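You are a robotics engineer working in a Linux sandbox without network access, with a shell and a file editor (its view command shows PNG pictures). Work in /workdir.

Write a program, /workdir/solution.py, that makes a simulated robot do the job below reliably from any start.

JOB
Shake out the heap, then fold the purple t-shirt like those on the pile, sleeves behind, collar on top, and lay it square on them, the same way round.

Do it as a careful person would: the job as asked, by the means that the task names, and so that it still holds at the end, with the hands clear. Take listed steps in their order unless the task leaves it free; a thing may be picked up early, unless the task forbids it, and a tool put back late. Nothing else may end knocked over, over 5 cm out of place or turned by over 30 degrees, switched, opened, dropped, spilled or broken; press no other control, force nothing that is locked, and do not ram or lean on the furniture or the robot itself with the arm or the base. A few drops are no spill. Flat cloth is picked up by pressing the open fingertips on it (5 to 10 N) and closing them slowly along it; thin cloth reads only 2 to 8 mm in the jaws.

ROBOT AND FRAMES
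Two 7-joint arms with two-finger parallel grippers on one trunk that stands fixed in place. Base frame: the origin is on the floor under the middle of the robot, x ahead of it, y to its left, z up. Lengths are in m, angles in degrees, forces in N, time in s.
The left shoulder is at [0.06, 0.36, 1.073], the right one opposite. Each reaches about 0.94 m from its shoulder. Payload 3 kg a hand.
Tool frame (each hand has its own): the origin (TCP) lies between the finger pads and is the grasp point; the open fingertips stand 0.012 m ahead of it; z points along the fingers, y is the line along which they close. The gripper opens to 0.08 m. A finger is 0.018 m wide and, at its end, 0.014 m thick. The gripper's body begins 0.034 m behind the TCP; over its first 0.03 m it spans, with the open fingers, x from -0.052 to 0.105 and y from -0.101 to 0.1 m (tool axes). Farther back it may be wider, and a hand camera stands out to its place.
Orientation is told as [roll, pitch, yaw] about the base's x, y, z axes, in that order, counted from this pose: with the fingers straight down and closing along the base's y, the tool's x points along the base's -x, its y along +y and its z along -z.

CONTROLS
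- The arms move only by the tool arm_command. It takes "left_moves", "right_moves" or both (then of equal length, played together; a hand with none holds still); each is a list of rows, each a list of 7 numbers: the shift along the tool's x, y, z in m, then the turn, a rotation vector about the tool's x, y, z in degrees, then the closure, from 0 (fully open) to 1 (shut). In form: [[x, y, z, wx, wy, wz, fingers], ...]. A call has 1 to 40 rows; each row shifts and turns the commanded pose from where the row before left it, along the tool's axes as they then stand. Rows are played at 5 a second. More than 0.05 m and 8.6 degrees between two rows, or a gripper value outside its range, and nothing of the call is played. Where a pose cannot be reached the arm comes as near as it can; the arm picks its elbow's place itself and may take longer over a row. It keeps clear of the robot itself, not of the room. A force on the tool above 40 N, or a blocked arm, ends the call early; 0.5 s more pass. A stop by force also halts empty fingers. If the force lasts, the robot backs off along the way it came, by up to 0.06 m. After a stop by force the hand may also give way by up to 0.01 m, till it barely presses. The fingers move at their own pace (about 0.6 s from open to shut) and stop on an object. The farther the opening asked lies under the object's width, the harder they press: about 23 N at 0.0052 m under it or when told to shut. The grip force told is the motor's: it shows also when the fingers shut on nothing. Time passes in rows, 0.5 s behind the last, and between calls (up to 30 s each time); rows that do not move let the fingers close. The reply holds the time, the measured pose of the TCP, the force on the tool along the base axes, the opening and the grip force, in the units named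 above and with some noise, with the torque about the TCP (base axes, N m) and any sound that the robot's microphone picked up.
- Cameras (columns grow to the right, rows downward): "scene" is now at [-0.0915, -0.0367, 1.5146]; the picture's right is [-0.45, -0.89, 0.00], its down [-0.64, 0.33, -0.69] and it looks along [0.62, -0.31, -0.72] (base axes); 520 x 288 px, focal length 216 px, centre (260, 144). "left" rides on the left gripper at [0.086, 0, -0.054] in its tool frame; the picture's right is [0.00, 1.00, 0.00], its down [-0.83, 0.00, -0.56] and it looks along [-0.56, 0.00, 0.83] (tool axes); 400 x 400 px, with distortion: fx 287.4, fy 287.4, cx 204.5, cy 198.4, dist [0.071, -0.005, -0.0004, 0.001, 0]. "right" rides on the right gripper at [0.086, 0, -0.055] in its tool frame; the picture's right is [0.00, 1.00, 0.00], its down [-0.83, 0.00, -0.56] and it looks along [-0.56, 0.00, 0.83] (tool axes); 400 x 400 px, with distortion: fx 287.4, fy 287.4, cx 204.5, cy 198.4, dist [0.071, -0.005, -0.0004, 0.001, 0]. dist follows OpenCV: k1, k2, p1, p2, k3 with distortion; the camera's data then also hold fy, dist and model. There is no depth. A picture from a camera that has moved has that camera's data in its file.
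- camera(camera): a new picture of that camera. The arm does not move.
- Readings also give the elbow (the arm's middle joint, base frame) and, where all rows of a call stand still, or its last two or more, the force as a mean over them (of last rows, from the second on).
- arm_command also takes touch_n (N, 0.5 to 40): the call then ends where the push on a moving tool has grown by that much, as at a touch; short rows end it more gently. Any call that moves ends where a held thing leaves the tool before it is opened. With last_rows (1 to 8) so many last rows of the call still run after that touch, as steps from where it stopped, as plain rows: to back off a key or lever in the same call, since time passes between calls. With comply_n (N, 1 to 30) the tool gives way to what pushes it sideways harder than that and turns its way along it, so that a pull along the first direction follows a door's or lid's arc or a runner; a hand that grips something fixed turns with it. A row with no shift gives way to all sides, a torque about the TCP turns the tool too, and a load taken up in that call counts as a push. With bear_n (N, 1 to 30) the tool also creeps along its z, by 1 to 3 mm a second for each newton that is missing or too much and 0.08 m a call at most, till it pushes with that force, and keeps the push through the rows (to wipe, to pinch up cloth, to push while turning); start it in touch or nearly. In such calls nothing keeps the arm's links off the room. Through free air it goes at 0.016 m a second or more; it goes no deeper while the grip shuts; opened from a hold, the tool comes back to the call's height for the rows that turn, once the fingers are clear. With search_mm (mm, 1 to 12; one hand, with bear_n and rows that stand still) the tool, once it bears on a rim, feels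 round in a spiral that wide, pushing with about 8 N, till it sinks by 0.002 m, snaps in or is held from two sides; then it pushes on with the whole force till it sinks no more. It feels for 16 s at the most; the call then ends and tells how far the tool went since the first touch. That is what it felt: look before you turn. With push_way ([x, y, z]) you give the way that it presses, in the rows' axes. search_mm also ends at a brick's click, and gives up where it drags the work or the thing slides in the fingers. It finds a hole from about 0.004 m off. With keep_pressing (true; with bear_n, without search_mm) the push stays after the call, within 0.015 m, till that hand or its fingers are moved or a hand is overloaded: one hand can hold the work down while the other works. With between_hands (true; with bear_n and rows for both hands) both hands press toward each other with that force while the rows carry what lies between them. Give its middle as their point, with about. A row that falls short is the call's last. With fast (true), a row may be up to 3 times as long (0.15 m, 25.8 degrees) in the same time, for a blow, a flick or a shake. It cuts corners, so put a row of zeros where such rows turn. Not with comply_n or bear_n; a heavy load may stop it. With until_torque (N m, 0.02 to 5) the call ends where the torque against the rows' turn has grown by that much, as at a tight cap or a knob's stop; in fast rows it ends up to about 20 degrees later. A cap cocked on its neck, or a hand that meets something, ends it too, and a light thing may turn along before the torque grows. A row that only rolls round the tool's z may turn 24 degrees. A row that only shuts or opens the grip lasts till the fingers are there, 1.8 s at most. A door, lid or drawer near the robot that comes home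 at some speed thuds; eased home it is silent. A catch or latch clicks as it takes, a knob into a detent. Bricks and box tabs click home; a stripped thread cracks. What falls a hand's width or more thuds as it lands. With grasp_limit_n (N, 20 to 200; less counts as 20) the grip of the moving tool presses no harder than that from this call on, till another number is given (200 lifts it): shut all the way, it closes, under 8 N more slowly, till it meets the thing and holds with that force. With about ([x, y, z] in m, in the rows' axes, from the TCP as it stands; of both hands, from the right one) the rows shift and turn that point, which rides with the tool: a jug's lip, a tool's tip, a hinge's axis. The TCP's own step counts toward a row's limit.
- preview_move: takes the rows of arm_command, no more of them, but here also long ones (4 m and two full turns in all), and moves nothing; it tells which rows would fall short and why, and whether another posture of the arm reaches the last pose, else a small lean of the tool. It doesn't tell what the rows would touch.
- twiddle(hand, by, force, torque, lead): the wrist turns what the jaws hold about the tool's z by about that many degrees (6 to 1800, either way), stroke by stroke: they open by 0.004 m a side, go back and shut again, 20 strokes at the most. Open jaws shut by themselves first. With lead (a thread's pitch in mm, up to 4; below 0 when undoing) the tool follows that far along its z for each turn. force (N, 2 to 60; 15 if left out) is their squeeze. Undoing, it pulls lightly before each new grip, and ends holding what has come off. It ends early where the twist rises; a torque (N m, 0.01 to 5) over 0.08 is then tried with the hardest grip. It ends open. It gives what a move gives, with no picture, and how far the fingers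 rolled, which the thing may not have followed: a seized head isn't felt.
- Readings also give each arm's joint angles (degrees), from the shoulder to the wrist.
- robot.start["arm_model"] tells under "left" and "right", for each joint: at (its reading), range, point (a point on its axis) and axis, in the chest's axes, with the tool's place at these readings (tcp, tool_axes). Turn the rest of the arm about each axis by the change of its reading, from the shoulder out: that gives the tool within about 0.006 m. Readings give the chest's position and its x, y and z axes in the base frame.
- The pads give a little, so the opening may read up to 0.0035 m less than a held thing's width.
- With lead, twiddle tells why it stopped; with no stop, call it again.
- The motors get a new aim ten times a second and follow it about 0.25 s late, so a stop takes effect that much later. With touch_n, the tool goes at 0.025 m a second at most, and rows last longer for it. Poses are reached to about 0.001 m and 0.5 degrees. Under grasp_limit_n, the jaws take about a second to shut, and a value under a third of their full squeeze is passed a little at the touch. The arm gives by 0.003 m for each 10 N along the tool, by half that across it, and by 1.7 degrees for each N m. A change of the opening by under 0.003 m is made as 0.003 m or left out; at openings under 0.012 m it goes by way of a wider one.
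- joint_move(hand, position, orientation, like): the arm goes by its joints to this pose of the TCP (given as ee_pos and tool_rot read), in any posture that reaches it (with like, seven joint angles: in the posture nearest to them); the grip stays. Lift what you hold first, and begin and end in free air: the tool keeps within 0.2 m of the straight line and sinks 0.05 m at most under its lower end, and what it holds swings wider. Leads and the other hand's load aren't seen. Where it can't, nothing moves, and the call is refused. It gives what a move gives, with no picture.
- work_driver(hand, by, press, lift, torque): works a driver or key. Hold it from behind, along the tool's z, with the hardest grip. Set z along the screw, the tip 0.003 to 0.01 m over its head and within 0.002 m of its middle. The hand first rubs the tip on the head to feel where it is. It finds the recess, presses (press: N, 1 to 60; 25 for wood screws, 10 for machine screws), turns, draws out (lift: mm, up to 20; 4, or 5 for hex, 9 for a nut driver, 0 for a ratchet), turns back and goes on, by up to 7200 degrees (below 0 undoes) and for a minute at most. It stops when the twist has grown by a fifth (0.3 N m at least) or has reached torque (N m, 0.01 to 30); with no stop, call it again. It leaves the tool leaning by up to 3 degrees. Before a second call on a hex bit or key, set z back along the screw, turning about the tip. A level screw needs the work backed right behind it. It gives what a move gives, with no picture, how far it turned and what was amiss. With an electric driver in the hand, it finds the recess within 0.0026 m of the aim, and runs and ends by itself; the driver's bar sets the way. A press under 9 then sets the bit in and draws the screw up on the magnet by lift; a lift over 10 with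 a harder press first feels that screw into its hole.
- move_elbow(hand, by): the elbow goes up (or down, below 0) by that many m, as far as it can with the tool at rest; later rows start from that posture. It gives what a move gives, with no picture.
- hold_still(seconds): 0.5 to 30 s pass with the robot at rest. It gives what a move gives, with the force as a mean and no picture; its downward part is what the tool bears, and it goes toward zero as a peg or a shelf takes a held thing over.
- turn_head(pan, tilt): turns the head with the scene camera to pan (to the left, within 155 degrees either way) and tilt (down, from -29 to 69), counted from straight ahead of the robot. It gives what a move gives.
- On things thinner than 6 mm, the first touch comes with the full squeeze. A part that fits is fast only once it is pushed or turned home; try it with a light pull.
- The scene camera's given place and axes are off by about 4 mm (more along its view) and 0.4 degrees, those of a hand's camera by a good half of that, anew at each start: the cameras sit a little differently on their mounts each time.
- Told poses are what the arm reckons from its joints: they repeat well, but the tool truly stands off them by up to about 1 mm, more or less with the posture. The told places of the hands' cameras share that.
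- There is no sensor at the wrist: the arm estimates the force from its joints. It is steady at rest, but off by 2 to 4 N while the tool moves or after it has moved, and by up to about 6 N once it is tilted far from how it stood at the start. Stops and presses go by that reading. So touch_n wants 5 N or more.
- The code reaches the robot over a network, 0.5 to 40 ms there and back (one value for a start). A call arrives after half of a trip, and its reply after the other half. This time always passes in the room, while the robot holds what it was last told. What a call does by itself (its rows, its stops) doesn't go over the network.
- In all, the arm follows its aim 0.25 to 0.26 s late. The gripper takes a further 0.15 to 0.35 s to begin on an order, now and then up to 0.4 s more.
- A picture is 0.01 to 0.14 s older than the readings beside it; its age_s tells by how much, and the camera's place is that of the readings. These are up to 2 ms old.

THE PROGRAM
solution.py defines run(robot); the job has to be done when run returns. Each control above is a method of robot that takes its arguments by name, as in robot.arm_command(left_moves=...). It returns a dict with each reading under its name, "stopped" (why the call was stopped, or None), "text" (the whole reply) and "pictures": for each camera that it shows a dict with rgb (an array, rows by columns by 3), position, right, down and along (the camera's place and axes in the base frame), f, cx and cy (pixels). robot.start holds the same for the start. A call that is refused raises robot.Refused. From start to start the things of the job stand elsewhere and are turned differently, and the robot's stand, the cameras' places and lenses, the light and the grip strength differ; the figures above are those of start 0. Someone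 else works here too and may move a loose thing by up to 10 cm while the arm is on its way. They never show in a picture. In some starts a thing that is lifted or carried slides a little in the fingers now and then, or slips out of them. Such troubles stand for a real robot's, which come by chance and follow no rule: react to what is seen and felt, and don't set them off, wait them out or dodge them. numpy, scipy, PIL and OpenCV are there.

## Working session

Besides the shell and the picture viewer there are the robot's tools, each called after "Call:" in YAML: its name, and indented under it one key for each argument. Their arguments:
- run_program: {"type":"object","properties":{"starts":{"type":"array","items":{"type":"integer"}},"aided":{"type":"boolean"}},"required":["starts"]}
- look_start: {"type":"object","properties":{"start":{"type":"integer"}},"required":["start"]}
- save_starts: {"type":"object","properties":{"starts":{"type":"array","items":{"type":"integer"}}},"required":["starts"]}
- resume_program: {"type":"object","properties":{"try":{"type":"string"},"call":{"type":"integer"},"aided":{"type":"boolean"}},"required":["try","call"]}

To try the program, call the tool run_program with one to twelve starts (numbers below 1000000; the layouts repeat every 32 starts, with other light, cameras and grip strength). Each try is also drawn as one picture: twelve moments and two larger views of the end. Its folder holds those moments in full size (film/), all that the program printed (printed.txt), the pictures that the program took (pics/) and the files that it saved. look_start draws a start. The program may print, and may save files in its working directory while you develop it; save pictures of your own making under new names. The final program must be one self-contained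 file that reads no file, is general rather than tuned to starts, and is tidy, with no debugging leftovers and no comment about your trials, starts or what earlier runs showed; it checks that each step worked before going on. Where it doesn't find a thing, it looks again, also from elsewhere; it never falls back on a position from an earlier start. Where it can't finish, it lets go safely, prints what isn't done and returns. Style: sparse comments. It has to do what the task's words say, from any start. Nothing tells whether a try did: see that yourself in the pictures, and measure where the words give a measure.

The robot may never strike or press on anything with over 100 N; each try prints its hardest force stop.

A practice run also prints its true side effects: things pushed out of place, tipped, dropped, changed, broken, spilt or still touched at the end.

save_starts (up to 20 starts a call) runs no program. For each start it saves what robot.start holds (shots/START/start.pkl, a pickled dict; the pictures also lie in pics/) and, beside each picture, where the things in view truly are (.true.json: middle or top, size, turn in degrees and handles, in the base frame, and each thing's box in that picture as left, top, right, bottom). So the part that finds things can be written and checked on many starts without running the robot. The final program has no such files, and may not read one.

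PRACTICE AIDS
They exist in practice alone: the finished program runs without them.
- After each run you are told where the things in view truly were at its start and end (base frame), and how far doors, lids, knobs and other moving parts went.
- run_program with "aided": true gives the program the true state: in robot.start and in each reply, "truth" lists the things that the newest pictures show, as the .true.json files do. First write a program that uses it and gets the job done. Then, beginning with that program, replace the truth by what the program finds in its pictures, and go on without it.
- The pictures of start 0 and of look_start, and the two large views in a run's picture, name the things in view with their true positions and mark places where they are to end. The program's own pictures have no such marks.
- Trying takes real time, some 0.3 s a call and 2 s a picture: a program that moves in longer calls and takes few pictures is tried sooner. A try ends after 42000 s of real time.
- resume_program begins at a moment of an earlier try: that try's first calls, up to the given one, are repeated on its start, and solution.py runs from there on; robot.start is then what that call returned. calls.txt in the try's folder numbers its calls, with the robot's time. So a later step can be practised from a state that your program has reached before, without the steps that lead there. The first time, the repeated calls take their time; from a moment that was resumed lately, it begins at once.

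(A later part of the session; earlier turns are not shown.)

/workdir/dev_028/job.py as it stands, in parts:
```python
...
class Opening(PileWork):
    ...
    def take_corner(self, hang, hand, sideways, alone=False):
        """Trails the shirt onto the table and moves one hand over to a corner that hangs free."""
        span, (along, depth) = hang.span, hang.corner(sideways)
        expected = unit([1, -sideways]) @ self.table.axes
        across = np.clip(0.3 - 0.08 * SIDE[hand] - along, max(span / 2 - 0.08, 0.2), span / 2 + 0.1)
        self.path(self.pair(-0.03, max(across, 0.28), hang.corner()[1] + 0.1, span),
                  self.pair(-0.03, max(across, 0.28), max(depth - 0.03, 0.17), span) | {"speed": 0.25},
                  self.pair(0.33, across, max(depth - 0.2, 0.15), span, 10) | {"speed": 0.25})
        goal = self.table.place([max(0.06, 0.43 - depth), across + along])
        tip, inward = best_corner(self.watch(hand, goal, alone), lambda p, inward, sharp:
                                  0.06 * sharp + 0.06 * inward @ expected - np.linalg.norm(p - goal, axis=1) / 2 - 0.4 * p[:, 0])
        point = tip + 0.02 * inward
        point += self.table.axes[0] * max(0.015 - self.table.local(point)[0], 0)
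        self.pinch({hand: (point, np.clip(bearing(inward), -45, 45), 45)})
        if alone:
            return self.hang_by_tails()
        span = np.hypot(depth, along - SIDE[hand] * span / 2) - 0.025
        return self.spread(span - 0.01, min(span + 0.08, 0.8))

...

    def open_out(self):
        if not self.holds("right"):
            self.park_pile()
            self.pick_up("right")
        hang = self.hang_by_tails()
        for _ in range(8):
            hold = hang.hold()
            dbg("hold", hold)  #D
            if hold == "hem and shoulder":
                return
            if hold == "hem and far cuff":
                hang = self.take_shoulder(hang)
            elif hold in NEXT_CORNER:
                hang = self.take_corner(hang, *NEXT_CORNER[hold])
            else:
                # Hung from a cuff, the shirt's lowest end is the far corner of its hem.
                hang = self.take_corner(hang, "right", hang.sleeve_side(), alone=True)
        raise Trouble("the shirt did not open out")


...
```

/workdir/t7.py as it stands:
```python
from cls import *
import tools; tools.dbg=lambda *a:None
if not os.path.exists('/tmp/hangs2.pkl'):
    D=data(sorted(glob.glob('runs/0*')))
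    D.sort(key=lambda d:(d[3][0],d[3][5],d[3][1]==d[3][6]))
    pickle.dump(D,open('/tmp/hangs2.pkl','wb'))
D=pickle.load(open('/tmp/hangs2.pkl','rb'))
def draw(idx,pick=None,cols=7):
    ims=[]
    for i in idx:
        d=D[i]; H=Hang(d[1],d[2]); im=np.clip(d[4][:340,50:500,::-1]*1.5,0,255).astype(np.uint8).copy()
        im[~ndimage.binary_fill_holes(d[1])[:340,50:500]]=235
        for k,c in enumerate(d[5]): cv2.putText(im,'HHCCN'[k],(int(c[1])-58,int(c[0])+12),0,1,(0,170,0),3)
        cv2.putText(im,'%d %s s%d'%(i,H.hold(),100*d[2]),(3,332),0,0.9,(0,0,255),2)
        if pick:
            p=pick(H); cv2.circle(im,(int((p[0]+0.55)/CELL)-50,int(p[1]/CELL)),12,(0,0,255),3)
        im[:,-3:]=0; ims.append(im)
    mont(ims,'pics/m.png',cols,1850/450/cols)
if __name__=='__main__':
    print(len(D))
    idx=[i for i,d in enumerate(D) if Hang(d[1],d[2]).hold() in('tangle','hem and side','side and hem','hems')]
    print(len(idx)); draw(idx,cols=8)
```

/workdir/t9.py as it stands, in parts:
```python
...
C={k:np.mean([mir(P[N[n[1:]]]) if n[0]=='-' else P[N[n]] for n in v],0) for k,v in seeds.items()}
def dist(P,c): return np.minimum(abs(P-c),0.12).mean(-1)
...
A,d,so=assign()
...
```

```bash
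cd /workdir && cat cls.py hang.py tools.py | head -120; cat sm.sh; bash sm.sh 028 | cut -c1-200 | head -150
```

```text
from hang import *
import pickle
def data(runs):
    out=[]
    for run in runs:
        if not os.path.exists(run+'/trace.txt'): continue
        try: S=states(run)
        except Exception as e: print(run,e); continue
        for s,n in zip(S,S[1:]+[{'where':''}]):
            if 'spread' in s['where'] and 'spread' not in n['where'] and s['T'] is not None and 'turn_over' not in s['where']:
                sh=upright(load(s['file']),s['l'],s['r']); lab=''
                for h in 'lr':
                    d=np.linalg.norm(s['T']-s[h],axis=1); k=np.argmin(d); lab+=['H+','H-','C-','C+','N '][k]+'%02d '%(100*d[k])
                try: out.append((run[5:].replace('_start','/')+':%d'%s['call'],cloth(sh),np.linalg.norm(s['l']-s['r']),lab,sh.rgb,sh.cell(s['T']),s['where']))
                except Trouble: pass
    return out
if __name__=='__main__':
    D=data(sorted(glob.glob('runs/0*')))
    D.sort(key=lambda d:(d[3][0],d[3][5],d[3][1]==d[3][6]))
    pickle.dump(D,open('/tmp/hangs.pkl','wb')); print(len(D))
from tools import *
import re,os
def states(run):
    L=open(run+'/trace.txt').read().split('\n'); out=[]; P={}
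    fs=sorted(glob.glob(run+'/pics/*.png'),key=lambda f:int(os.path.basename(f).split('_')[0]))
    fs=[f for f in fs if not os.path.basename(f).startswith('000')]; k=0; fs=fs[len(fs)-sum(bool(re.match(r'\d+ \S+ look',l)) for l in L):]
    for i,l in enumerate(L):
        if l.startswith('    l ') or l.startswith('    r '): P[l[4]]=np.array(eval(l.split()[1])); P[l[4]+'w']=float(l.split()[6])
        if l.startswith('# survey'): P['top']=float(l.split()[2])
        if re.match(r'\d+ \S+ look',l):
            T=None
            if L[i+1].startswith('    T'): t=L[i+1].split(); T=np.array(eval(t[1])+[eval(t[2])])
            out.append(dict(P,file=fs[k],call=int(l.split()[0]),where=l.split()[2],T=T)); k+=1
    return out
if __name__=='__main__':
    ims=[]
    for run in sys.argv[1:]:
        S=states(run)
        for s,n in zip(S,S[1:]+[{'where':''}]):
            if 'spread' in s['where'] and 'spread' not in n['where']:
                sh=upright(load(s['file']),s['l'],s['r']); im=sh.rgb[:360,40:510,::-1].copy()
                im=np.clip(im*1.5,0,255).astype(np.uint8)
                if s['T'] is not None:
                    for k,c in enumerate(sh.cell(s['T'])): cv2.putText(im,'HHCCN'[k],(int(c[1])-44,int(c[0])+5),0,0.7,(0,200,0),2)
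                cv2.putText(im,s['file'][5:16]+' %d'%s['call'],(3,350),0,0.7,(0,0,255),2); ims.append(im)
        while len(ims)%5 and len(sys.argv)<8: ims.append(ims[0]*0)
    mont(ims,'pics/m.png',5,0.72)
import json,glob,sys,numpy as np,cv2
from mont import mont
exec(open('/workdir/dev/base.py').read())
exec(open('/workdir/dev/vis.py').read())
def load(f,w=0.08):
    f=f.replace('.png','')
    p=json.load(open(f+'.json'))
    for k in ('position','right','down','along','dist'):
        if k in p: p[k]=np.array(p[k],float)
    p['rgb']=cv2.imread(f+'.png')[...,::-1].copy()
    if 'dist' in p:
        y=p['right'];z=-0.5632*p['down']+0.8264*p['along'];x=np.cross(y,z);R=np.column_stack([x,y,z])
        p['tcp']=p['position']-R@[0.086,0,-0.054]
        p['fingers']=finger_corners(p['tcp'],R,w)
    return p
def wall(p,x,y0=0.45,y1=-0.65,z0=1.6,z1=0.7,res=0.002):
    Z,Y=np.meshgrid(np.arange(z0,z1,-res),np.arange(y0,y1,-res),indexing='ij')
    uv=project(p,np.stack([Z*0+x,Y,Z],-1)).astype(np.float32)
    return cv2.remap(p['rgb'][...,::-1],uv[...,0],uv[...,1],cv2.INTER_CUBIC)
def top(p,z,x0=1.1,x1=0.3,y0=0.3,y1=-0.95,res=0.002,grid=True):
    X,Y=np.meshgrid(np.arange(x0,x1,-res),np.arange(y0,y1,-res),indexing='ij')
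    uv=project(p,np.stack([X,Y,X*0+z],-1)).astype(np.float32)
    im=cv2.remap(p['rgb'][...,::-1],uv[...,0],uv[...,1],cv2.INTER_CUBIC)
    if grid:
        for x in np.arange(0,1.3,0.1):
            for y in np.arange(-1.2,0.5,0.1):
                cv2.circle(im,(int(round((y0-y)/res)),int(round((x0-x)/res))),2 if abs(y)<1e-6 or abs(x-0.5)<1e-6 else 1,(0,0,255),-1)
    return im
exec(open('/workdir/dev/shirt.py').read())
for r in runs/$1_start*; do echo "== $r"; awk '/^[0-9]/{c=$1;t=$2} /^# hang/{h=$3" "$4" "$5" "$6" "$7" "$8} /^# length/{printf "L%s(%s) ", $3, c} /^# hold/{print c,t,$0,h} /^# (TROUBLE|flat|box|drawn|berth|roll|judge|unwind)/{print c,t,$0}' $r/trace.txt | sed 's/Frame//g' | cut -c1-200; done
== runs/028_start101
L0.492(17) L0.498(24) L0.83(31) 43 84.8 # hold hem and far cuff 0.8 -0.154 0.43 0.1885 0.348 0.072
55 106.2 # hold cuffs 0.6354 0.242 0.538 0.276 0.548 0.4
69 125.5 # hold hem and far cuff 0.7656 -0.03 0.366 0.1841 0.384 0.082
78 144.6 # hold unknown 0.58 0.226 0.53 0.1389 0.092 0.032
L0.732(86) 100 181.6 # hold hem and far cuff 0.7739 -0.072 0.4 0.1849 0.318 0.06
112 201.9 # hold unknown 0.616 0.202 0.574 0.1619 0.104 0.02
L0.83(121) 133 241.4 # hold hem and far cuff 0.7963 -0.134 0.442 0.2134 0.362 0.068
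143 261.2 # hold hem and shoulder 0.6108 0.226 0.564 0.28 0.19 0.404
149 272.4 # flat ([0.7026,0.0912],2.5) ([0.6909,0.0626],-4.4) [0.0027,0.0174,0.0489] [0.1848,0.1927,0.1985,0.2044,0.2263,0.2295,0.2299,0.2319,0.235,0.2347,0.2164] 3136
162 296.2 # flat ([0.7026,0.0912],2.5) ([0.6877,0.0924],0.7) [0.0033,0.0176,0.0262] [0.137,0.1367,0.1399,0.1431,0.1465,0.1602,0.1634,0.165,0.1681,0.1699,0.175] 0
177 323.7 # flat ([0.7026,0.0912],2.5) ([0.6984,0.1027],1.7) [0.0042,0.0198,0.0258] [0.1253,0.1229,0.1256,0.1267,0.1253,0.1331,0.1359,0.1379,0.1403,0.143,0.1476] 1480
189 346.6 # flat ([0.7026,0.0912],2.5) ([0.673,0.0847],4.7) [0.0047,0.0141,0.0256] [0.1368,0.1327,0.1306,0.1313,0.1323,0.1468,0.1469,0.1442,0.1439,0.1455,0.1483] 0
197 364.7 # box ([0.576,-0.2735],-2.6) [0.2689,0.6826]
203 376.9 # drawn 0.3889 [-0.123,0.1213] [-0.1361,0.116]
209 391.1 # box ([0.5771,-0.2059],-1.7) [0.2848,0.34]
213 400.8 # drawn 0.2304
219 408.7 # box ([0.5867,0.0435],-1.3) [0.2774,0.1925]
219 408.7 # berth ([0.5751,-0.0581],3.2) 5 ([0.5654,-0.2592],88.2)
256 483.9 # box ([0.5867,0.0435],-1.3) [0.2774,0.1925]
259 492.1 # roll -0.054 0.3518 [[-0.1029,0.0004],[0.1355,-0.0004]]
263 502.0 # judge [-0.0063,-0.0262,0.0148,0.007] [0.0043,-0.0073,0.0238,0.0093] -0.9364
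263 502.0 # TROUBLE the shirt does not lie neatly on the pile
== runs/028_start106
L0.33(17) L0.716(24) 38 67.7 # hold cuff and far hem 0.7453 -0.042 0.376 0.1341 0.184 0.122
46 84.9 # hold hem and side 0.4684 0.142 0.52 0.1745 0.284 0.334
60 106.0 # hold unknown 0.6968 -0.102 0.328 0.0901 0.194 0.092
L0.748(69) 81 143.7 # hold cuff and far hem 0.7713 -0.012 0.352 0.1683 0.344 0.178
91 163.6 # hold cuffs 0.5791 -0.198 0.526 0.2343 0.502 0.49
104 182.8 # hold cuff and far hem 0.7662 -0.02 0.41 0.1797 0.34 0.122
119 208.8 # hold cuffs 0.7074 0.196 0.522 0.2298 0.454 0.044
131 227.6 # hold hem and far cuff 0.7859 -0.148 0.424 0.1736 0.324 0.066
141 247.6 # TROUBLE the shirt did not open out
L0.67(144) 157 270.5 # hold hem and far cuff 0.7075 -0.02 0.404 0.1905 0.356 0.11
171 291.0 # hold hem and side 0.5738 0.012 0.654 0.2576 0.122 0.382
185 310.2 # hold hem and far cuff 0.7601 -0.16 0.44 0.2046 0.344 0.1
195 328.4 # hold hem and shoulder 0.62 0.198 0.496 0.2376 0.174 0.348
200 338.9 # flat ([0.7181,0.073],3.5) ([0.7638,0.0648],-4.0) [0.004,0.0138,0.0227] [0.1427,0.1443,0.1477,0.1513,0.1561,0.1575,0.1618,0.1653,0.1684,0.1704,0.1788] 0
211 361.4 # flat ([0.7181,0.073],3.5) ([0.7167,0.0769],1.4) [0.0037,0.02,0.0254] [0.1325,0.1338,0.1362,0.1388,0.1416,0.1444,0.1473,0.1503,0.1549,0.1581,0.1593] 1801
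222 382.9 # flat ([0.7181,0.073],3.5) ([0.707,0.0719],3.1) [0.0029,0.0203,0.025] [0.1368,0.1322,0.1314,0.133,0.1349,0.1362,0.139,0.1405,0.1418,0.1489,0.1547] 0
230 400.1 # box ([0.595,-0.295],0.0) [0.282,0.678]
235 410.1 # drawn 0.3878 [-0.1214,0.1394] [-0.1372,0.1323]
241 424.6 # box ([0.5916,-0.2276],-5.3) [0.283,0.3347]
245 434.0 # drawn 0.2195
251 441.8 # box ([0.6102,0.0462],-5.6) [0.2889,0.2004]
251 441.8 # berth ([0.6014,-0.0542],-4.8) 0 ([0.5805,-0.2542],85.2)
279 500.4 # box ([0.6106,0.0461],-5.7) [0.2882,0.2006]
281 506.6 # roll -0.0539 0.3508 [[-0.1142,0.0021],[0.1263,-0.0021]]
285 515.9 # judge [0.0067,-0.0169,-0.0073,0.0022] [0.012,-0.0011,0.0012,0.0162] 0.5756
== runs/028_start112
L0.416(17) L0.764(24) 33 66.4 # hold unknown 0.6931 0.048 0.358 0.1058 0.204 0.09
L0.794(41) 53 101.0 # hold hem and far cuff 0.7249 -0.13 0.484 0.2197 0.346 0.094
65 120.8 # hold unknown 0.6416 0.12 0.516 0.1779 0.158 0.028
L0.754(73) 87 156.7 # hold hem and far cuff 0.7851 -0.14 0.446 0.2065 0.352 0.072
97 175.5 # hold unknown 0.6094 0.198 0.55 0.2243 0.172 0.048
L0.8(105) 113 211.2 # hold hem and far cuff 0.7159 -0.196 0.384 0.1732 0.386 0.098
121 232.1 # hold cuffs 0.58 0.214 0.512 0.2331 0.532 0.408
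134 253.9 # hold hem and far cuff 0.7289 0.008 0.36 0.1821 0.414 0.088
143 277.3 # TROUBLE the shirt did not open out
== runs/028_start115
L0.378(17) L0.652(24) 36 63.6 # hold unknown 0.7056 -0.15 0.288 0.1342 0.396 0.084
L0.6(46) L0.712(53) 59 114.7 # hold cuff and far hem 0.6705 0.006 0.386 0.1321 0.338 0.166
69 132.2 # hold cuffs 0.5134 0.18 0.514 0.173 0.366 0.06
84 154.7 # hold hem and far cuff 0.6631 -0.122 0.502 0.1885 0.252 0.196
95 178.8 # hold hem and side 0.62 0.182 0.506 0.2249 0.17 0.328
106 199.9 # hold hem and far cuff 0.696 -0.11 0.482 0.2178 0.308 0.18
118 218.9 # hold hem and far cuff 0.6578 0.19 0.492 0.2343 0.176 0.334
135 241.3 # hold unknown 0.66 -0.02 0.53 0.2079 0.298 0.116
L0.646(143) 154 276.1 # TROUBLE the shirt did not open out
== runs/028_start121
L0.51(17) L0.778(24) 34 63.1 # hold cuff and far hem 0.7425 0.102 0.372 0.1831 0.35 0.186
46 85.0 # hold cuffs 0.6055 -0.256 0.476 0.2578 0.558 0.476
57 103.4 # hold cuff and far hem 0.7443 0.094 0.45 0.193 0.354 0.212
72 127.0 # hold cuffs 0.722 0.198 0.522 0.2409 0.458 0.052
84 147.2 # hold hem and far cuff 0.8 -0.148 0.444 0.17 0.258 0.074
94 167.7 # hold hem and shoulder 0.6122 0.236 0.572 0.297 0.17 0.446
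100 180.6 # flat ([0.6935,0.0274],-1.5) ([0.6383,0.0201],-3.6) [0.0029,0.0138,0.0398] [0.2256,0.2252,0.2257,0.2269,0.2278,0.2281,0.2281,0.2275,0.227,0.2237,0.2128] 3083
112 203.2 # flat ([0.6935,0.0274],-1.5) ([0.6836,0.0281],-4.1) [0.0037,0.0206,0.0254] [0.1286,0.1288,0.1324,0.1341,0.1366,0.1392,0.1428,0.1485,0.1521,0.1597,0.1665] 0
120 222.7 # box ([0.5431,-0.329],-7.1) [0.2719,0.68]
126 233.9 # drawn 0.3826 [-0.1325,0.1156] [-0.1365,0.1187]
132 247.2 # box ([0.5541,-0.2439],-8.7) [0.281,0.3305]
136 257.4 # drawn 0.2036
142 265.7 # box ([0.583,0.0131],-10.2) [0.2809,0.1945]
142 265.7 # berth ([0.5641,-0.085],-12.4) 0 ([0.5171,-0.2804],77.6)
183 357.3 # box ([0.5833,0.0137],-9.7) [0.281,0.1945]
185 364.3 # roll -0.0741 0.3533 [[-0.1146,-0.0003],[0.1173,0.0003]]
189 375.7 # judge [0.0032,-0.0122,-0.0051,0.0137] [0.0112,0.0012,0.0023,0.0219] -0.1788
200 401.2 # TROUBLE the right hand fell short
210 421.9 # TROUBLE the right hand fell short
216 432.5 # TROUBLE the right hand fell short
== runs/028_start127
L0.524(17) L0.748(24) 34 65.1 # hold cuff and far hem 0.7386 0.024 0.4 0.1871 0.308 0.174
44 82.8 # hold unknown 0.5626 -0.198 0.568 0.2588 0.444 0.482
L0.672(52) 64 120.8 # hold cuff and far hem 0.7367 0.128 0.388 0.1929 0.308 0.262
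78 148.2 # hold hem and far cuff 0.6747 0.212 0.446 0.1609 0.21 0.088
98 172.7 # hold cuff and far hem 0.7294 0.156 0.402 0.2016 0.282 0.282
109 193.0 # hold hem and far cuff 0.6676 0.214 0.438 0.1549 0.228 0.098
123 214.5 # hold unknown 0.67 -0.24 0.276 0.1458 0.688 0.21
L0.758(131) 141 247.9 # hold cuff and far hem 0.7527 0.06 0.426 0.1976 0.294 0.206
151 267.3 # TROUBLE the shirt did not open out
```

```bash
cd /workdir && cat > t10.py <<'E'
from t9 import *
import collections
by=collections.defaultdict(list)
for i,e in enumerate(D):
    r,c=e[0].split(':'); by[r].append((int(c),i))
T=collections.defaultdict(list)
for r in sorted(by):
    if r<'023': continue
    seq=sorted(by[r]); s=''; prev='-'
    for c,i in seq:
        act=D[i][6].split('<')[-1].replace('take_','').replace('hang_by_','')
        s+=' -%s-> %s(%d;%s;%d)'%(act,A[i],1000*d[i],D[i][3].replace(' ',''),c)
        T[(prev if act not in('tails','open_out') else '-',act)].append(A[i]); prev=A[i]
    print(r,s)
for k in sorted(T): print(k,collections.Counter(T[k]).most_common())
E
python3 t10.py
```

```text
026/33  -tails-> HSf-(27;C-02H+01;49) -tails-> HSf(22;H+01N12;87)
026/35  -tails-> HCf-(31;C-01H+01;37) -corner-> CC(23;C-01C+01;49) -corner-> HCf(30;H-01C+01;63) -shoulder-> HS(21;H-01N17;74) -tails-> HCf-(39;C+01H-01;106) -corner-> HN-(53;N04H-01;117)
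026/41  -tails-> HCf-(35;C-01H+01;46) -corner-> CC(28;C-01C+00;60) -corner-> HCf(36;H-04C+00;72) -shoulder-> HS(25;H-04N14;82)
026/46  -tails-> HCf(51;H+01C-02;45) -corner-> HS-(50;C+01C-02;57) -corner-> HCf(27;H+02C-02;70) -shoulder-> HS(12;H+02C+17;81)
026/59  -tails-> V(43;H+00C-01;56) -tails-> HSf(38;C-01H+01;79) -tails-> V(39;C-10H+01;111)
026/61  -tails-> HCf-(31;C-01H+01;54) -corner-> CC(25;C-01C+00;67) -corner-> HCf(22;H-00C+00;81) -shoulder-> HS(17;H-00C-18;92)
027/66  -tails-> HCf(15;H-00C+01;47) -shoulder-> HS(19;H-00N17;57)
027/71  -tails-> V-(25;N05H+00;48) -corner-> HCf-(60;N04H-02;63) -corner-> V(30;N04H+02;77) -corner-> HH(53;N04C+01;90)
027/76  -tails-> HCf(26;H+01C-05;53) -shoulder-> HCn(37;H+01C+02;67) -corner-> HCf(24;H+01C-01;81) -shoulder-> HS(29;H+01N17;91)
027/84  -tails-> V(16;H-01C+00;45) -tails-> HSf-(12;C+13H-00;68) -corner-> HS-(18;C+14H+01;76) -corner-> CC(34;C+14C-01;89) -corner-> HCf-(47;H+02C-01;103) -shoulder-> HS(24;H+02N16;111)
027/87  -tails-> HN(22;H+02N03;37) -tails-> HSf-(24;C-01H+00;59) -corner-> CC(40;C-01C+00;71) -corner-> HCf(35;H-02C+00;86) -shoulder-> HS(22;H-02N17;97)
027/94  -tails-> HN-(48;N00H-02;40) -tails-> HSf-(49;H-21N00;60) -tails-> V(27;N00H-19;83) -tails-> HSf-(41;H+12N02;120) -corner-> HH(31;H+10H-15;132)
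028/101  -tails-> HCf(6;H-01C+01;43) -shoulder-> HS(15;H-01N15;55) -corner-> HSf(14;H+01N16;69) -shoulder-> HSx(11;H+01C+05;78) -tails-> HCf(27;H+01C-02;100) -shoulder-> HSx(30;H+01C+17;112) -tails-> HCf(20;H+00C-01;133) -shoulder-> HS(23;H+00C+17;143)
028/106  -tails-> V(21;C-01C+00;38) -corner-> CC(66;C-01H+04;46) -corner-> V(20;C-01C+00;60) -tails-> HSf-(14;C-14H+02;81) -corner-> HS-(31;N15H-02;91) -corner-> HCf-(11;C+01H-02;104) -corner-> CC(35;C+01C-00;119) -corner-> HCf(26;H+02C-00;131) -shoulder-> HS(10;H+02C+16;141) -tails-> HSf(31;H-03C+17;157) -shoulder-> HCn(61;H-03C-02;171) -corner-> HCf(20;H-03C+01;185) -shoulder-> HS(59;H-03N13;195)
028/112  -tails-> V-(20;H+02N05;33) -tails-> HCf(45;H-10C+01;53) -shoulder-> HCn-(74;H-10N16;65) -tails-> HCf(15;H-01C+01;87) -shoulder-> HS(37;H-01N17;97) -tails-> HSf(36;H-04C+01;113) -shoulder-> HS(40;H-04N11;121) -corner-> HSf(19;H+02N11;134) -shoulder-> HSx(43;H+02C+01;143)
028/115  -tails-> V(33;H+03C-10;36) -tails-> HSf-(29;C-02H+02;59) -corner-> CC(56;C-02C+01;69) -corner-> HCf-(54;H-11C+01;84) -shoulder-> HN-(61;H-12N12;95) -corner-> HCf(45;H-11C+00;106) -shoulder-> HN-(57;H-12N11;118) -shoulder-> CC(55;H-12C+02;135) -tails-> HCf(25;H+05C-07;154)
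028/121  -tails-> HSf-(11;N13H+01;34) -corner-> HS-(23;N11H-00;46) -corner-> HCf-(34;C+01H-00;57) -corner-> CC(36;C+01C-00;72) -corner-> HCf(39;H+01C-00;84) -shoulder-> HS(19;H+01C+17;94)
028/127  -tails-> HSf-(24;C+12H-01;34) -corner-> CC(52;C+12C-02;44) -tails-> HN-(19;N06H+02;64) -corner-> HN-(60;N06H-01;78) -shoulder-> HN-(13;N06H+01;98) -corner-> HN-(54;N06H-02;109) -shoulder-> HN(68;N06H+18;123) -tails-> HCf-(24;C-08H+02;141) -corner-> CC(40;C-08C+01;151)
('-', 'tails') [('HSf-', 9), ('HCf', 9), ('V', 6), ('HCf-', 5), ('HSf', 4), ('V-', 2), ('HN-', 2), ('HN', 1)]
('CC', 'corner') [('HCf', 6), ('HCf-', 2), ('V', 1)]
('HCf', 'corner') [('HS-', 1)]
('HCf', 'shoulder') [('HS', 13), ('HCn', 1), ('HSx', 1), ('HCn-', 1), ('HN-', 1)]
('HCf-', 'corner') [('CC', 6), ('HN-', 1), ('V', 1)]
('HCf-', 'shoulder') [('HS', 1), ('HN-', 1)]
('HCn', 'corner') [('HCf', 2)]
('HN-', 'corner') [('HN-', 2), ('HCf', 1)]
('HN-', 'shoulder') [('CC', 1), ('HN-', 1), ('HN', 1)]
('HS', 'corner') [('HSf', 2)]
('HS-', 'corner') [('HCf-', 2), ('HCf', 1), ('CC', 1)]
('HSf', 'shoulder') [('HSx', 2), ('HCn', 1), ('HS', 1)]
('HSf-', 'corner') [('HS-', 3), ('CC', 3), ('HH', 1)]
('V', 'corner') [('HH', 1), ('CC', 1)]
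('V-', 'corner') [('HCf-', 1)]
```

```bash
cd /workdir && cat > t11.py <<'E'
from t9 import *
for k in ('HS','HCf','CC'):
    dd=dist(P,C[k]); print(k)
    print('  '.join('%d:%s:%s%d'%(1000*dd[i],D[i][3].replace(' ',''),A[i],1000*d[i]) for i in np.argsort(dd) if 0.033<dd[i]<0.085))
E
python3 t11.py
```

```text
HS
37:H-01N17:HS37  39:H-01N15:HS39  40:H-04N11:HS40  41:H-01C-12:HS41  42:H-00N16:HS42  47:N11H-00:HS-23  50:H-01C-15:HS50  55:N15H-02:HS-31  55:C-02C+02:CC46  59:H-03N13:HS59  61:N04H-02:HCf-60  62:C+01C-02:HS-50  62:C+00C-02:CC35  65:C-00C+01:CC45  65:C-01H-17:HCf-53  65:H+02C+01:HCn44  65:H+02C-01:HCf32  65:C+01H-00:HCf-34  66:C+14H+01:HS-18  66:C-02C+06:CC30  66:H-03C+01:HCf20  67:C+05C-00:CC25  67:C+01H-01:HCf-39  67:C-01C+00:CC28  67:H+00C-01:HCf20  67:C-01H+01:HCf-31  68:C+01C-00:CC35  68:N16H+01:HS-33  68:H-00C+01:HCf21  68:C-01H+01:HCf-31  69:C-01C+01:CC18  69:H+01N16:HSx49  69:C+01C-00:CC36  69:H-12N12:HN-61  70:H+02C-02:HCf27  70:H+02C+01:HCn60  70:H+02C-01:HCf-47  70:H-01C+01:HCf15  71:H+01C-01:HCf24  71:H-01C+01:HCf6  71:H-11C+00:HCf45  71:H-01C+01:HCf15  71:H-01C+01:HCf32  71:H+02C-01:HCf48  71:H+03C+14:HCn-66  71:C-00H+01:HCf-21  72:C+01C-01:CC30  72:C+01H-02:HCf-11  72:C-02H+02:HCf-12  72:H+02C+02:HCn22  72:C+09C-01:CC30  72:H-00C+01:HCf15  72:H+02C+01:HCn32  73:H-02C+01:HCf21  73:C-01H+02:HCf-10  73:H+01C-01:HCf16  73:H-01C+01:HCf34  73:C-01C+01:CC23  73:H+01C-02:HCf51  73:H-02C+00:HCf35  73:C+01H-01:HCf-19  74:H-01C-01:HCn41  74:H+01C-02:HCf32  74:H-00C+00:HCf22  75:H-01C+01:HCf30  75:C-02C+01:CC56  75:H-04C+00:HCf36  75:C+00C-01:CC22  76:H-11C+01:HCf-54  76:C-07C+00:CC29  76:C-01C+01:CC28  76:H+01C+01:HCn21  76:C-02C+01:CC18  76:H+01C-00:HCf39  76:H-03C-02:HCn61  77:C-01C+00:CC25  77:H+02C+00:HCn21  77:C-01C+01:CC20  77:H+02C-00:HCf26  77:H-01C-01:HCn51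  77:H-10C+01:HCf45  78:C-13C+00:CC47  78:C+00H-01:HCf-25  78:C-09C+01:CC41  78:N04H-01:HN-53  79:C+05H-06:HCf-35  79:H+01C+02:HCn37  79:C-02H+02:HCf-34  79:C+01H-17:HCf-69  79:H-01C-00:HCn35  80:N00H-02:HN-48  80:C-04C+01:CC45  80:H+00C-03:HCf49  80:C-08C+01:CC40  81:C+04C-00:CC39  81:C-08H+02:HCf-24  81:C-08C+02:CC32  81:H-12N11:HN-57  81:C-01H+01:HCf-25  81:C-01C+00:CC17  81:C-01H+01:HCf-35  82:H+00C+02:HCn38  82:C-01H+04:CC66  82:H+02C-01:HCf44  82:C-01C+00:CC40  83:H+01C+17:HSx30  83:H-04C+01:HSf36  83:C+05H-01:HCf-25  83:C-02C+01:CC39  84:H+05C-07:HCf25
HCf
34:H-01C+01:HCf34  35:H-02C+00:HCf35  36:H-04C+00:HCf36  39:H+01C-00:HCf39  40:H-03C+17:HSf31  40:H+01C-01:HCf40  44:H+02C-01:HCf44  45:H-11C+00:HCf45  45:H-10C+01:HCf45  48:H+02C-01:HCf48  49:H+00C-03:HCf49  49:H+01N16:HSf14  50:H-04C+01:HSf36  51:H+01C-02:HCf51  51:H-00C+06:HCf51  53:C+01H-02:HCf-11  54:C-02H+02:HCf-34  56:H+02N11:HSf19  57:H+02C-01:HCf-47  59:C+01H-00:HCf-34  59:H+01N12:HSf22  61:C-02H+02:HCf-12  61:C+05H-06:HCf-35  61:N06H+02:HN-19  62:C+00H-01:HCf-25  62:N06H+01:HN-13  63:N13H+01:HSf-11  63:C-01H+02:HCf-10  64:C-00H+01:HCf-21  64:C+05H-01:HCf-25  65:C+12H-01:HSf-24  66:C+01H-01:HCf-39  66:H-01N17:HS37  66:C+01H-01:HCf-19  67:C-01H+01:HCf-31  68:C+13H-00:HSf-12  68:H-11C+01:HCf-54  68:N16H+01:HS-33  68:C-01H+01:HCf-31  69:C-08H+02:HCf-24  69:H+02C+17:HS12  69:C-01H+01:HCf-35  70:H-01N06:HSf30  70:C+01C-02:HS-50  70:H+02C+16:HS10  70:H-01N09:HSf35  70:C-02H+02:HSf-29  70:H-00N17:HS19  71:N04H-01:HN-53  71:N06H-02:HN-54  71:N06H-01:HN-60  72:C-01H+01:HCf-25  73:N11H-00:HS-23  73:H-04N14:HS25  74:C+09H-01:HCf-33  74:H+02C-12:V40  74:H-12C+02:CC55  74:H-01N03:HN40  74:C+15H-01:HSf-13  75:N15H-02:HS-31  75:C-01H+01:HSf38  75:N04H-02:HCf-60  76:C-00C+01:CC45  76:C-14H+02:HSf-14  76:H-01N15:HS15  76:H-00N16:HS42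  77:N00H-02:HN-48  77:H-01C-15:HS50  77:H-01N15:HS39  78:H+01C+17:HS19  78:H-04N11:HS40  78:H-01N17:HS22  78:H-02N07:HSf37  78:H-01N07:HN21  78:H+00C+17:HS23  78:H-02N17:HS22  78:C-07H+01:HSf-31  78:H-01N02:HN19  79:C-02C+02:CC46  79:H+01N17:HS29  79:H+02N16:HS24  79:C-02C+02:V26  79:H-00C-18:HS17  79:H+01N17:HS27  79:C-01H-17:HCf-53  79:C+14H+01:HS-18  79:H-01N17:HS21  80:C-02H+00:HSf-33  80:H+01C+16:HS17  81:H+02N05:V-20  81:H-09N10:HSx44  82:N05H+00:V-25  82:C+01C-01:CC30  82:C-10H+01:V39  82:C-01C+00:CC25  83:C-01C+00:V21  83:H-01N06:HN34  83:H+12N02:HSf-41  83:C-02H+01:HSf-27  84:C+01H-17:HCf-69  84:H+02N03:HN22  84:H-21N00:HSf-49
CC
34:C+14C-01:CC34  35:C+00C-02:CC35  35:C+01C-00:CC35  36:C+01C-00:CC36  39:C+04C-00:CC39  39:C-02C+01:CC39  40:C-08C+01:CC40  40:C-01C+00:CC40  41:C-09C+01:CC41  43:C+13C-01:CC43  45:C-00C+01:CC45  45:C-04C+01:CC45  46:C-02C+02:CC46  47:C-13C+00:CC47  52:C+12C-02:CC52  55:H-12C+02:CC55  56:C+01C-12:CC56  56:C-02C+01:CC56  57:C+01C-02:HS-50  59:N04C+01:HH53  61:H+01C+02:HCn37  61:H+00C+02:HCn38  63:H-11C+01:HCf-54  63:H+00C-03:HCf49  66:C-01H+04:CC66  66:H-10C+01:HCf45  66:H+01C-02:HCf51  68:H-01N15:HS15  70:H-00C-18:HS17  70:C-01H-17:HCf-53  71:H-00C-01:HCn28  71:C+05C-15:HH53  71:H-01C-00:HCn35  71:H-01C-01:HCn41  71:N15H-02:HS-31  71:H-01N17:HS21  72:H+01C+01:HCn21  72:H+00C+17:HS23  72:H+01N17:HS27  73:H+02C+17:HS12  73:H-01C-12:HS41  73:H-01N17:HS22  74:H-02C+00:HCf35  75:H-03C-02:HCn61  75:H-02N17:HS22  75:H-01C+01:HCf34  76:H-00N17:HS19  76:H+02C+01:HCn24  76:C+14H+01:HS-18  76:H-01N17:HS37  76:H+01C+16:HS17  77:H+02C-01:HCf48  77:H+01C+17:HS19  78:H+03C+14:HCn-66  79:H-01H+01:HH30  79:C-02H+02:HCf-34  79:N11H-00:HS-23  80:H+02C-01:HCf32  81:H-01C-00:HCn28  81:C+05H-06:HCf-35  81:H+02C+01:HCn32  81:H+02C+00:HCn21  81:H+01C-02:HCf32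  81:H+01C-00:HCf39  82:H-10N16:HCn-74  82:H-02H+03:HH27  82:H-01C+01:HCf30  83:H+02N16:HS24  83:H-11C+00:HCf45  83:C+01H-01:HCf-39  83:H+02C+16:HS10  83:H-04C+00:HCf36  83:H+02C-02:HCf27  84:C-01H+01:HCf-31  84:H-01C-01:HCn51  84:C+01H-00:HCf-34  84:H-01C+01:HCf32  84:H+01C-01:HCf24
```

```bash
cd /workdir && python3 res.py 028_101 028_106 028_121 027_87
```

```text
028_101 (left right fold collar) pile [-138  143 -179  182] | shirt extreme [-4 28 -7 -2] median [  8.  16.  -6. -14.] | size [281 361] [313 366] end [310 363]
028_106 (left right fold collar) pile [-139  142 -177  179] | shirt extreme [-10   6 -17   6] median [-8.  0.  0. -1.] | size [281 356] [297 379] end [285 362]
028_121 (left right fold collar) pile [-200  143 -239  180] | shirt extreme [53  7 40  8] median [ -2.  -1. -14.   2.] | size [343 419] [297 387] end [298 204]
027_87 (left right fold collar) pile [-138  142 -177  180] | shirt extreme [-15  -9 -19   1] median [-13. -12.  -7.  -1.] | size [280 357] [286 377] end [280 365]
```

View /workdir/pics/m.png

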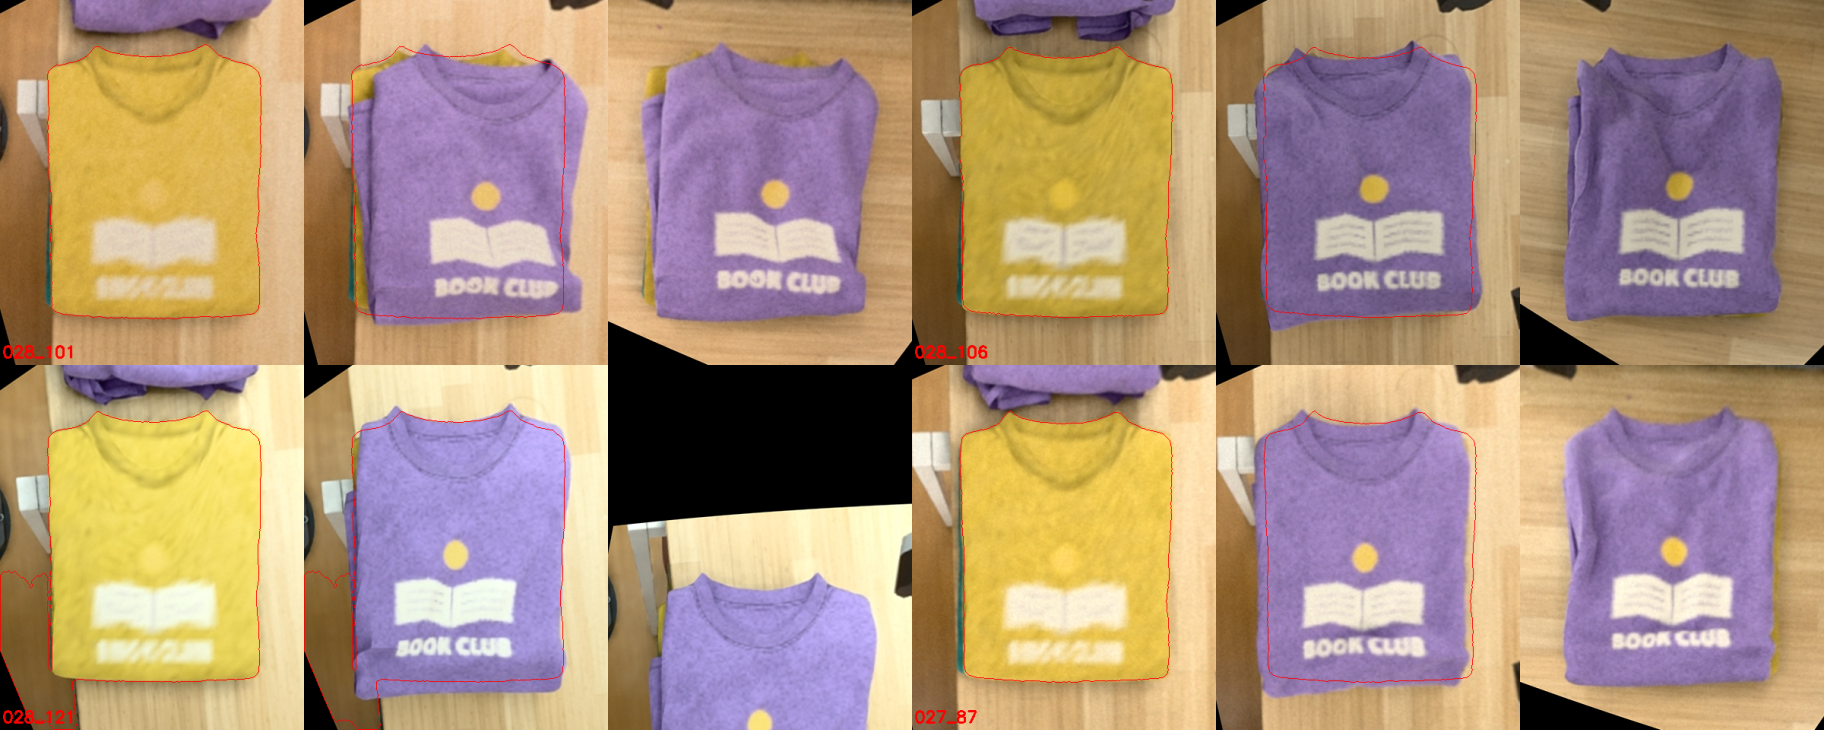

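```bash
cd /workdir && cat > t12.py <<'E'
from hang import *
ims=[]
for a in sys.argv[1:]:
    run=glob.glob('runs/%s_*start%s'%tuple(a.split('_')))[0]
    L=open(run+'/trace.txt').read().split('\n'); c=0; cs=[]
    for l in L:
        if re.match(r'\d+ ',l): c=int(l.split()[0])
        if l.startswith('# box'): cs.append(c)
    for c,(x0,x1) in zip(cs[-4:-1],((170,590),(230,450),(130,290))):
        im=cv2.imread(run+'/v%03d.jpg'%c)[190:390,x0:x1]; ims.append(im)
rows=[np.hstack(ims[i:i+3]) for i in range(0,len(ims),3)]
cv2.imwrite('pics/m.png',cv2.resize(np.vstack(rows),None,fx=1.7,fy=1.7,interpolation=cv2.INTER_CUBIC))
E
python3 t12.py 028_101 028_106 028_121 027_87; grep -h drawn runs/027_start8[47]/trace.txt runs/026*/trace.txt
```

```text
# drawn 0.3856 [-0.1303,0.1304] [-0.1262,0.1399]
# drawn 0.2065
# drawn 0.3863 [-0.1322,0.1219] [-0.1328,0.1212]
# drawn 0.2134
# drawn 0.4028 [-0.1138,0.1615] [-0.1166,0.1656]
# drawn 0.1829
# drawn 0.4188 [-0.1356,0.1349] [-0.1247,0.1431]
# drawn 0.2144
```

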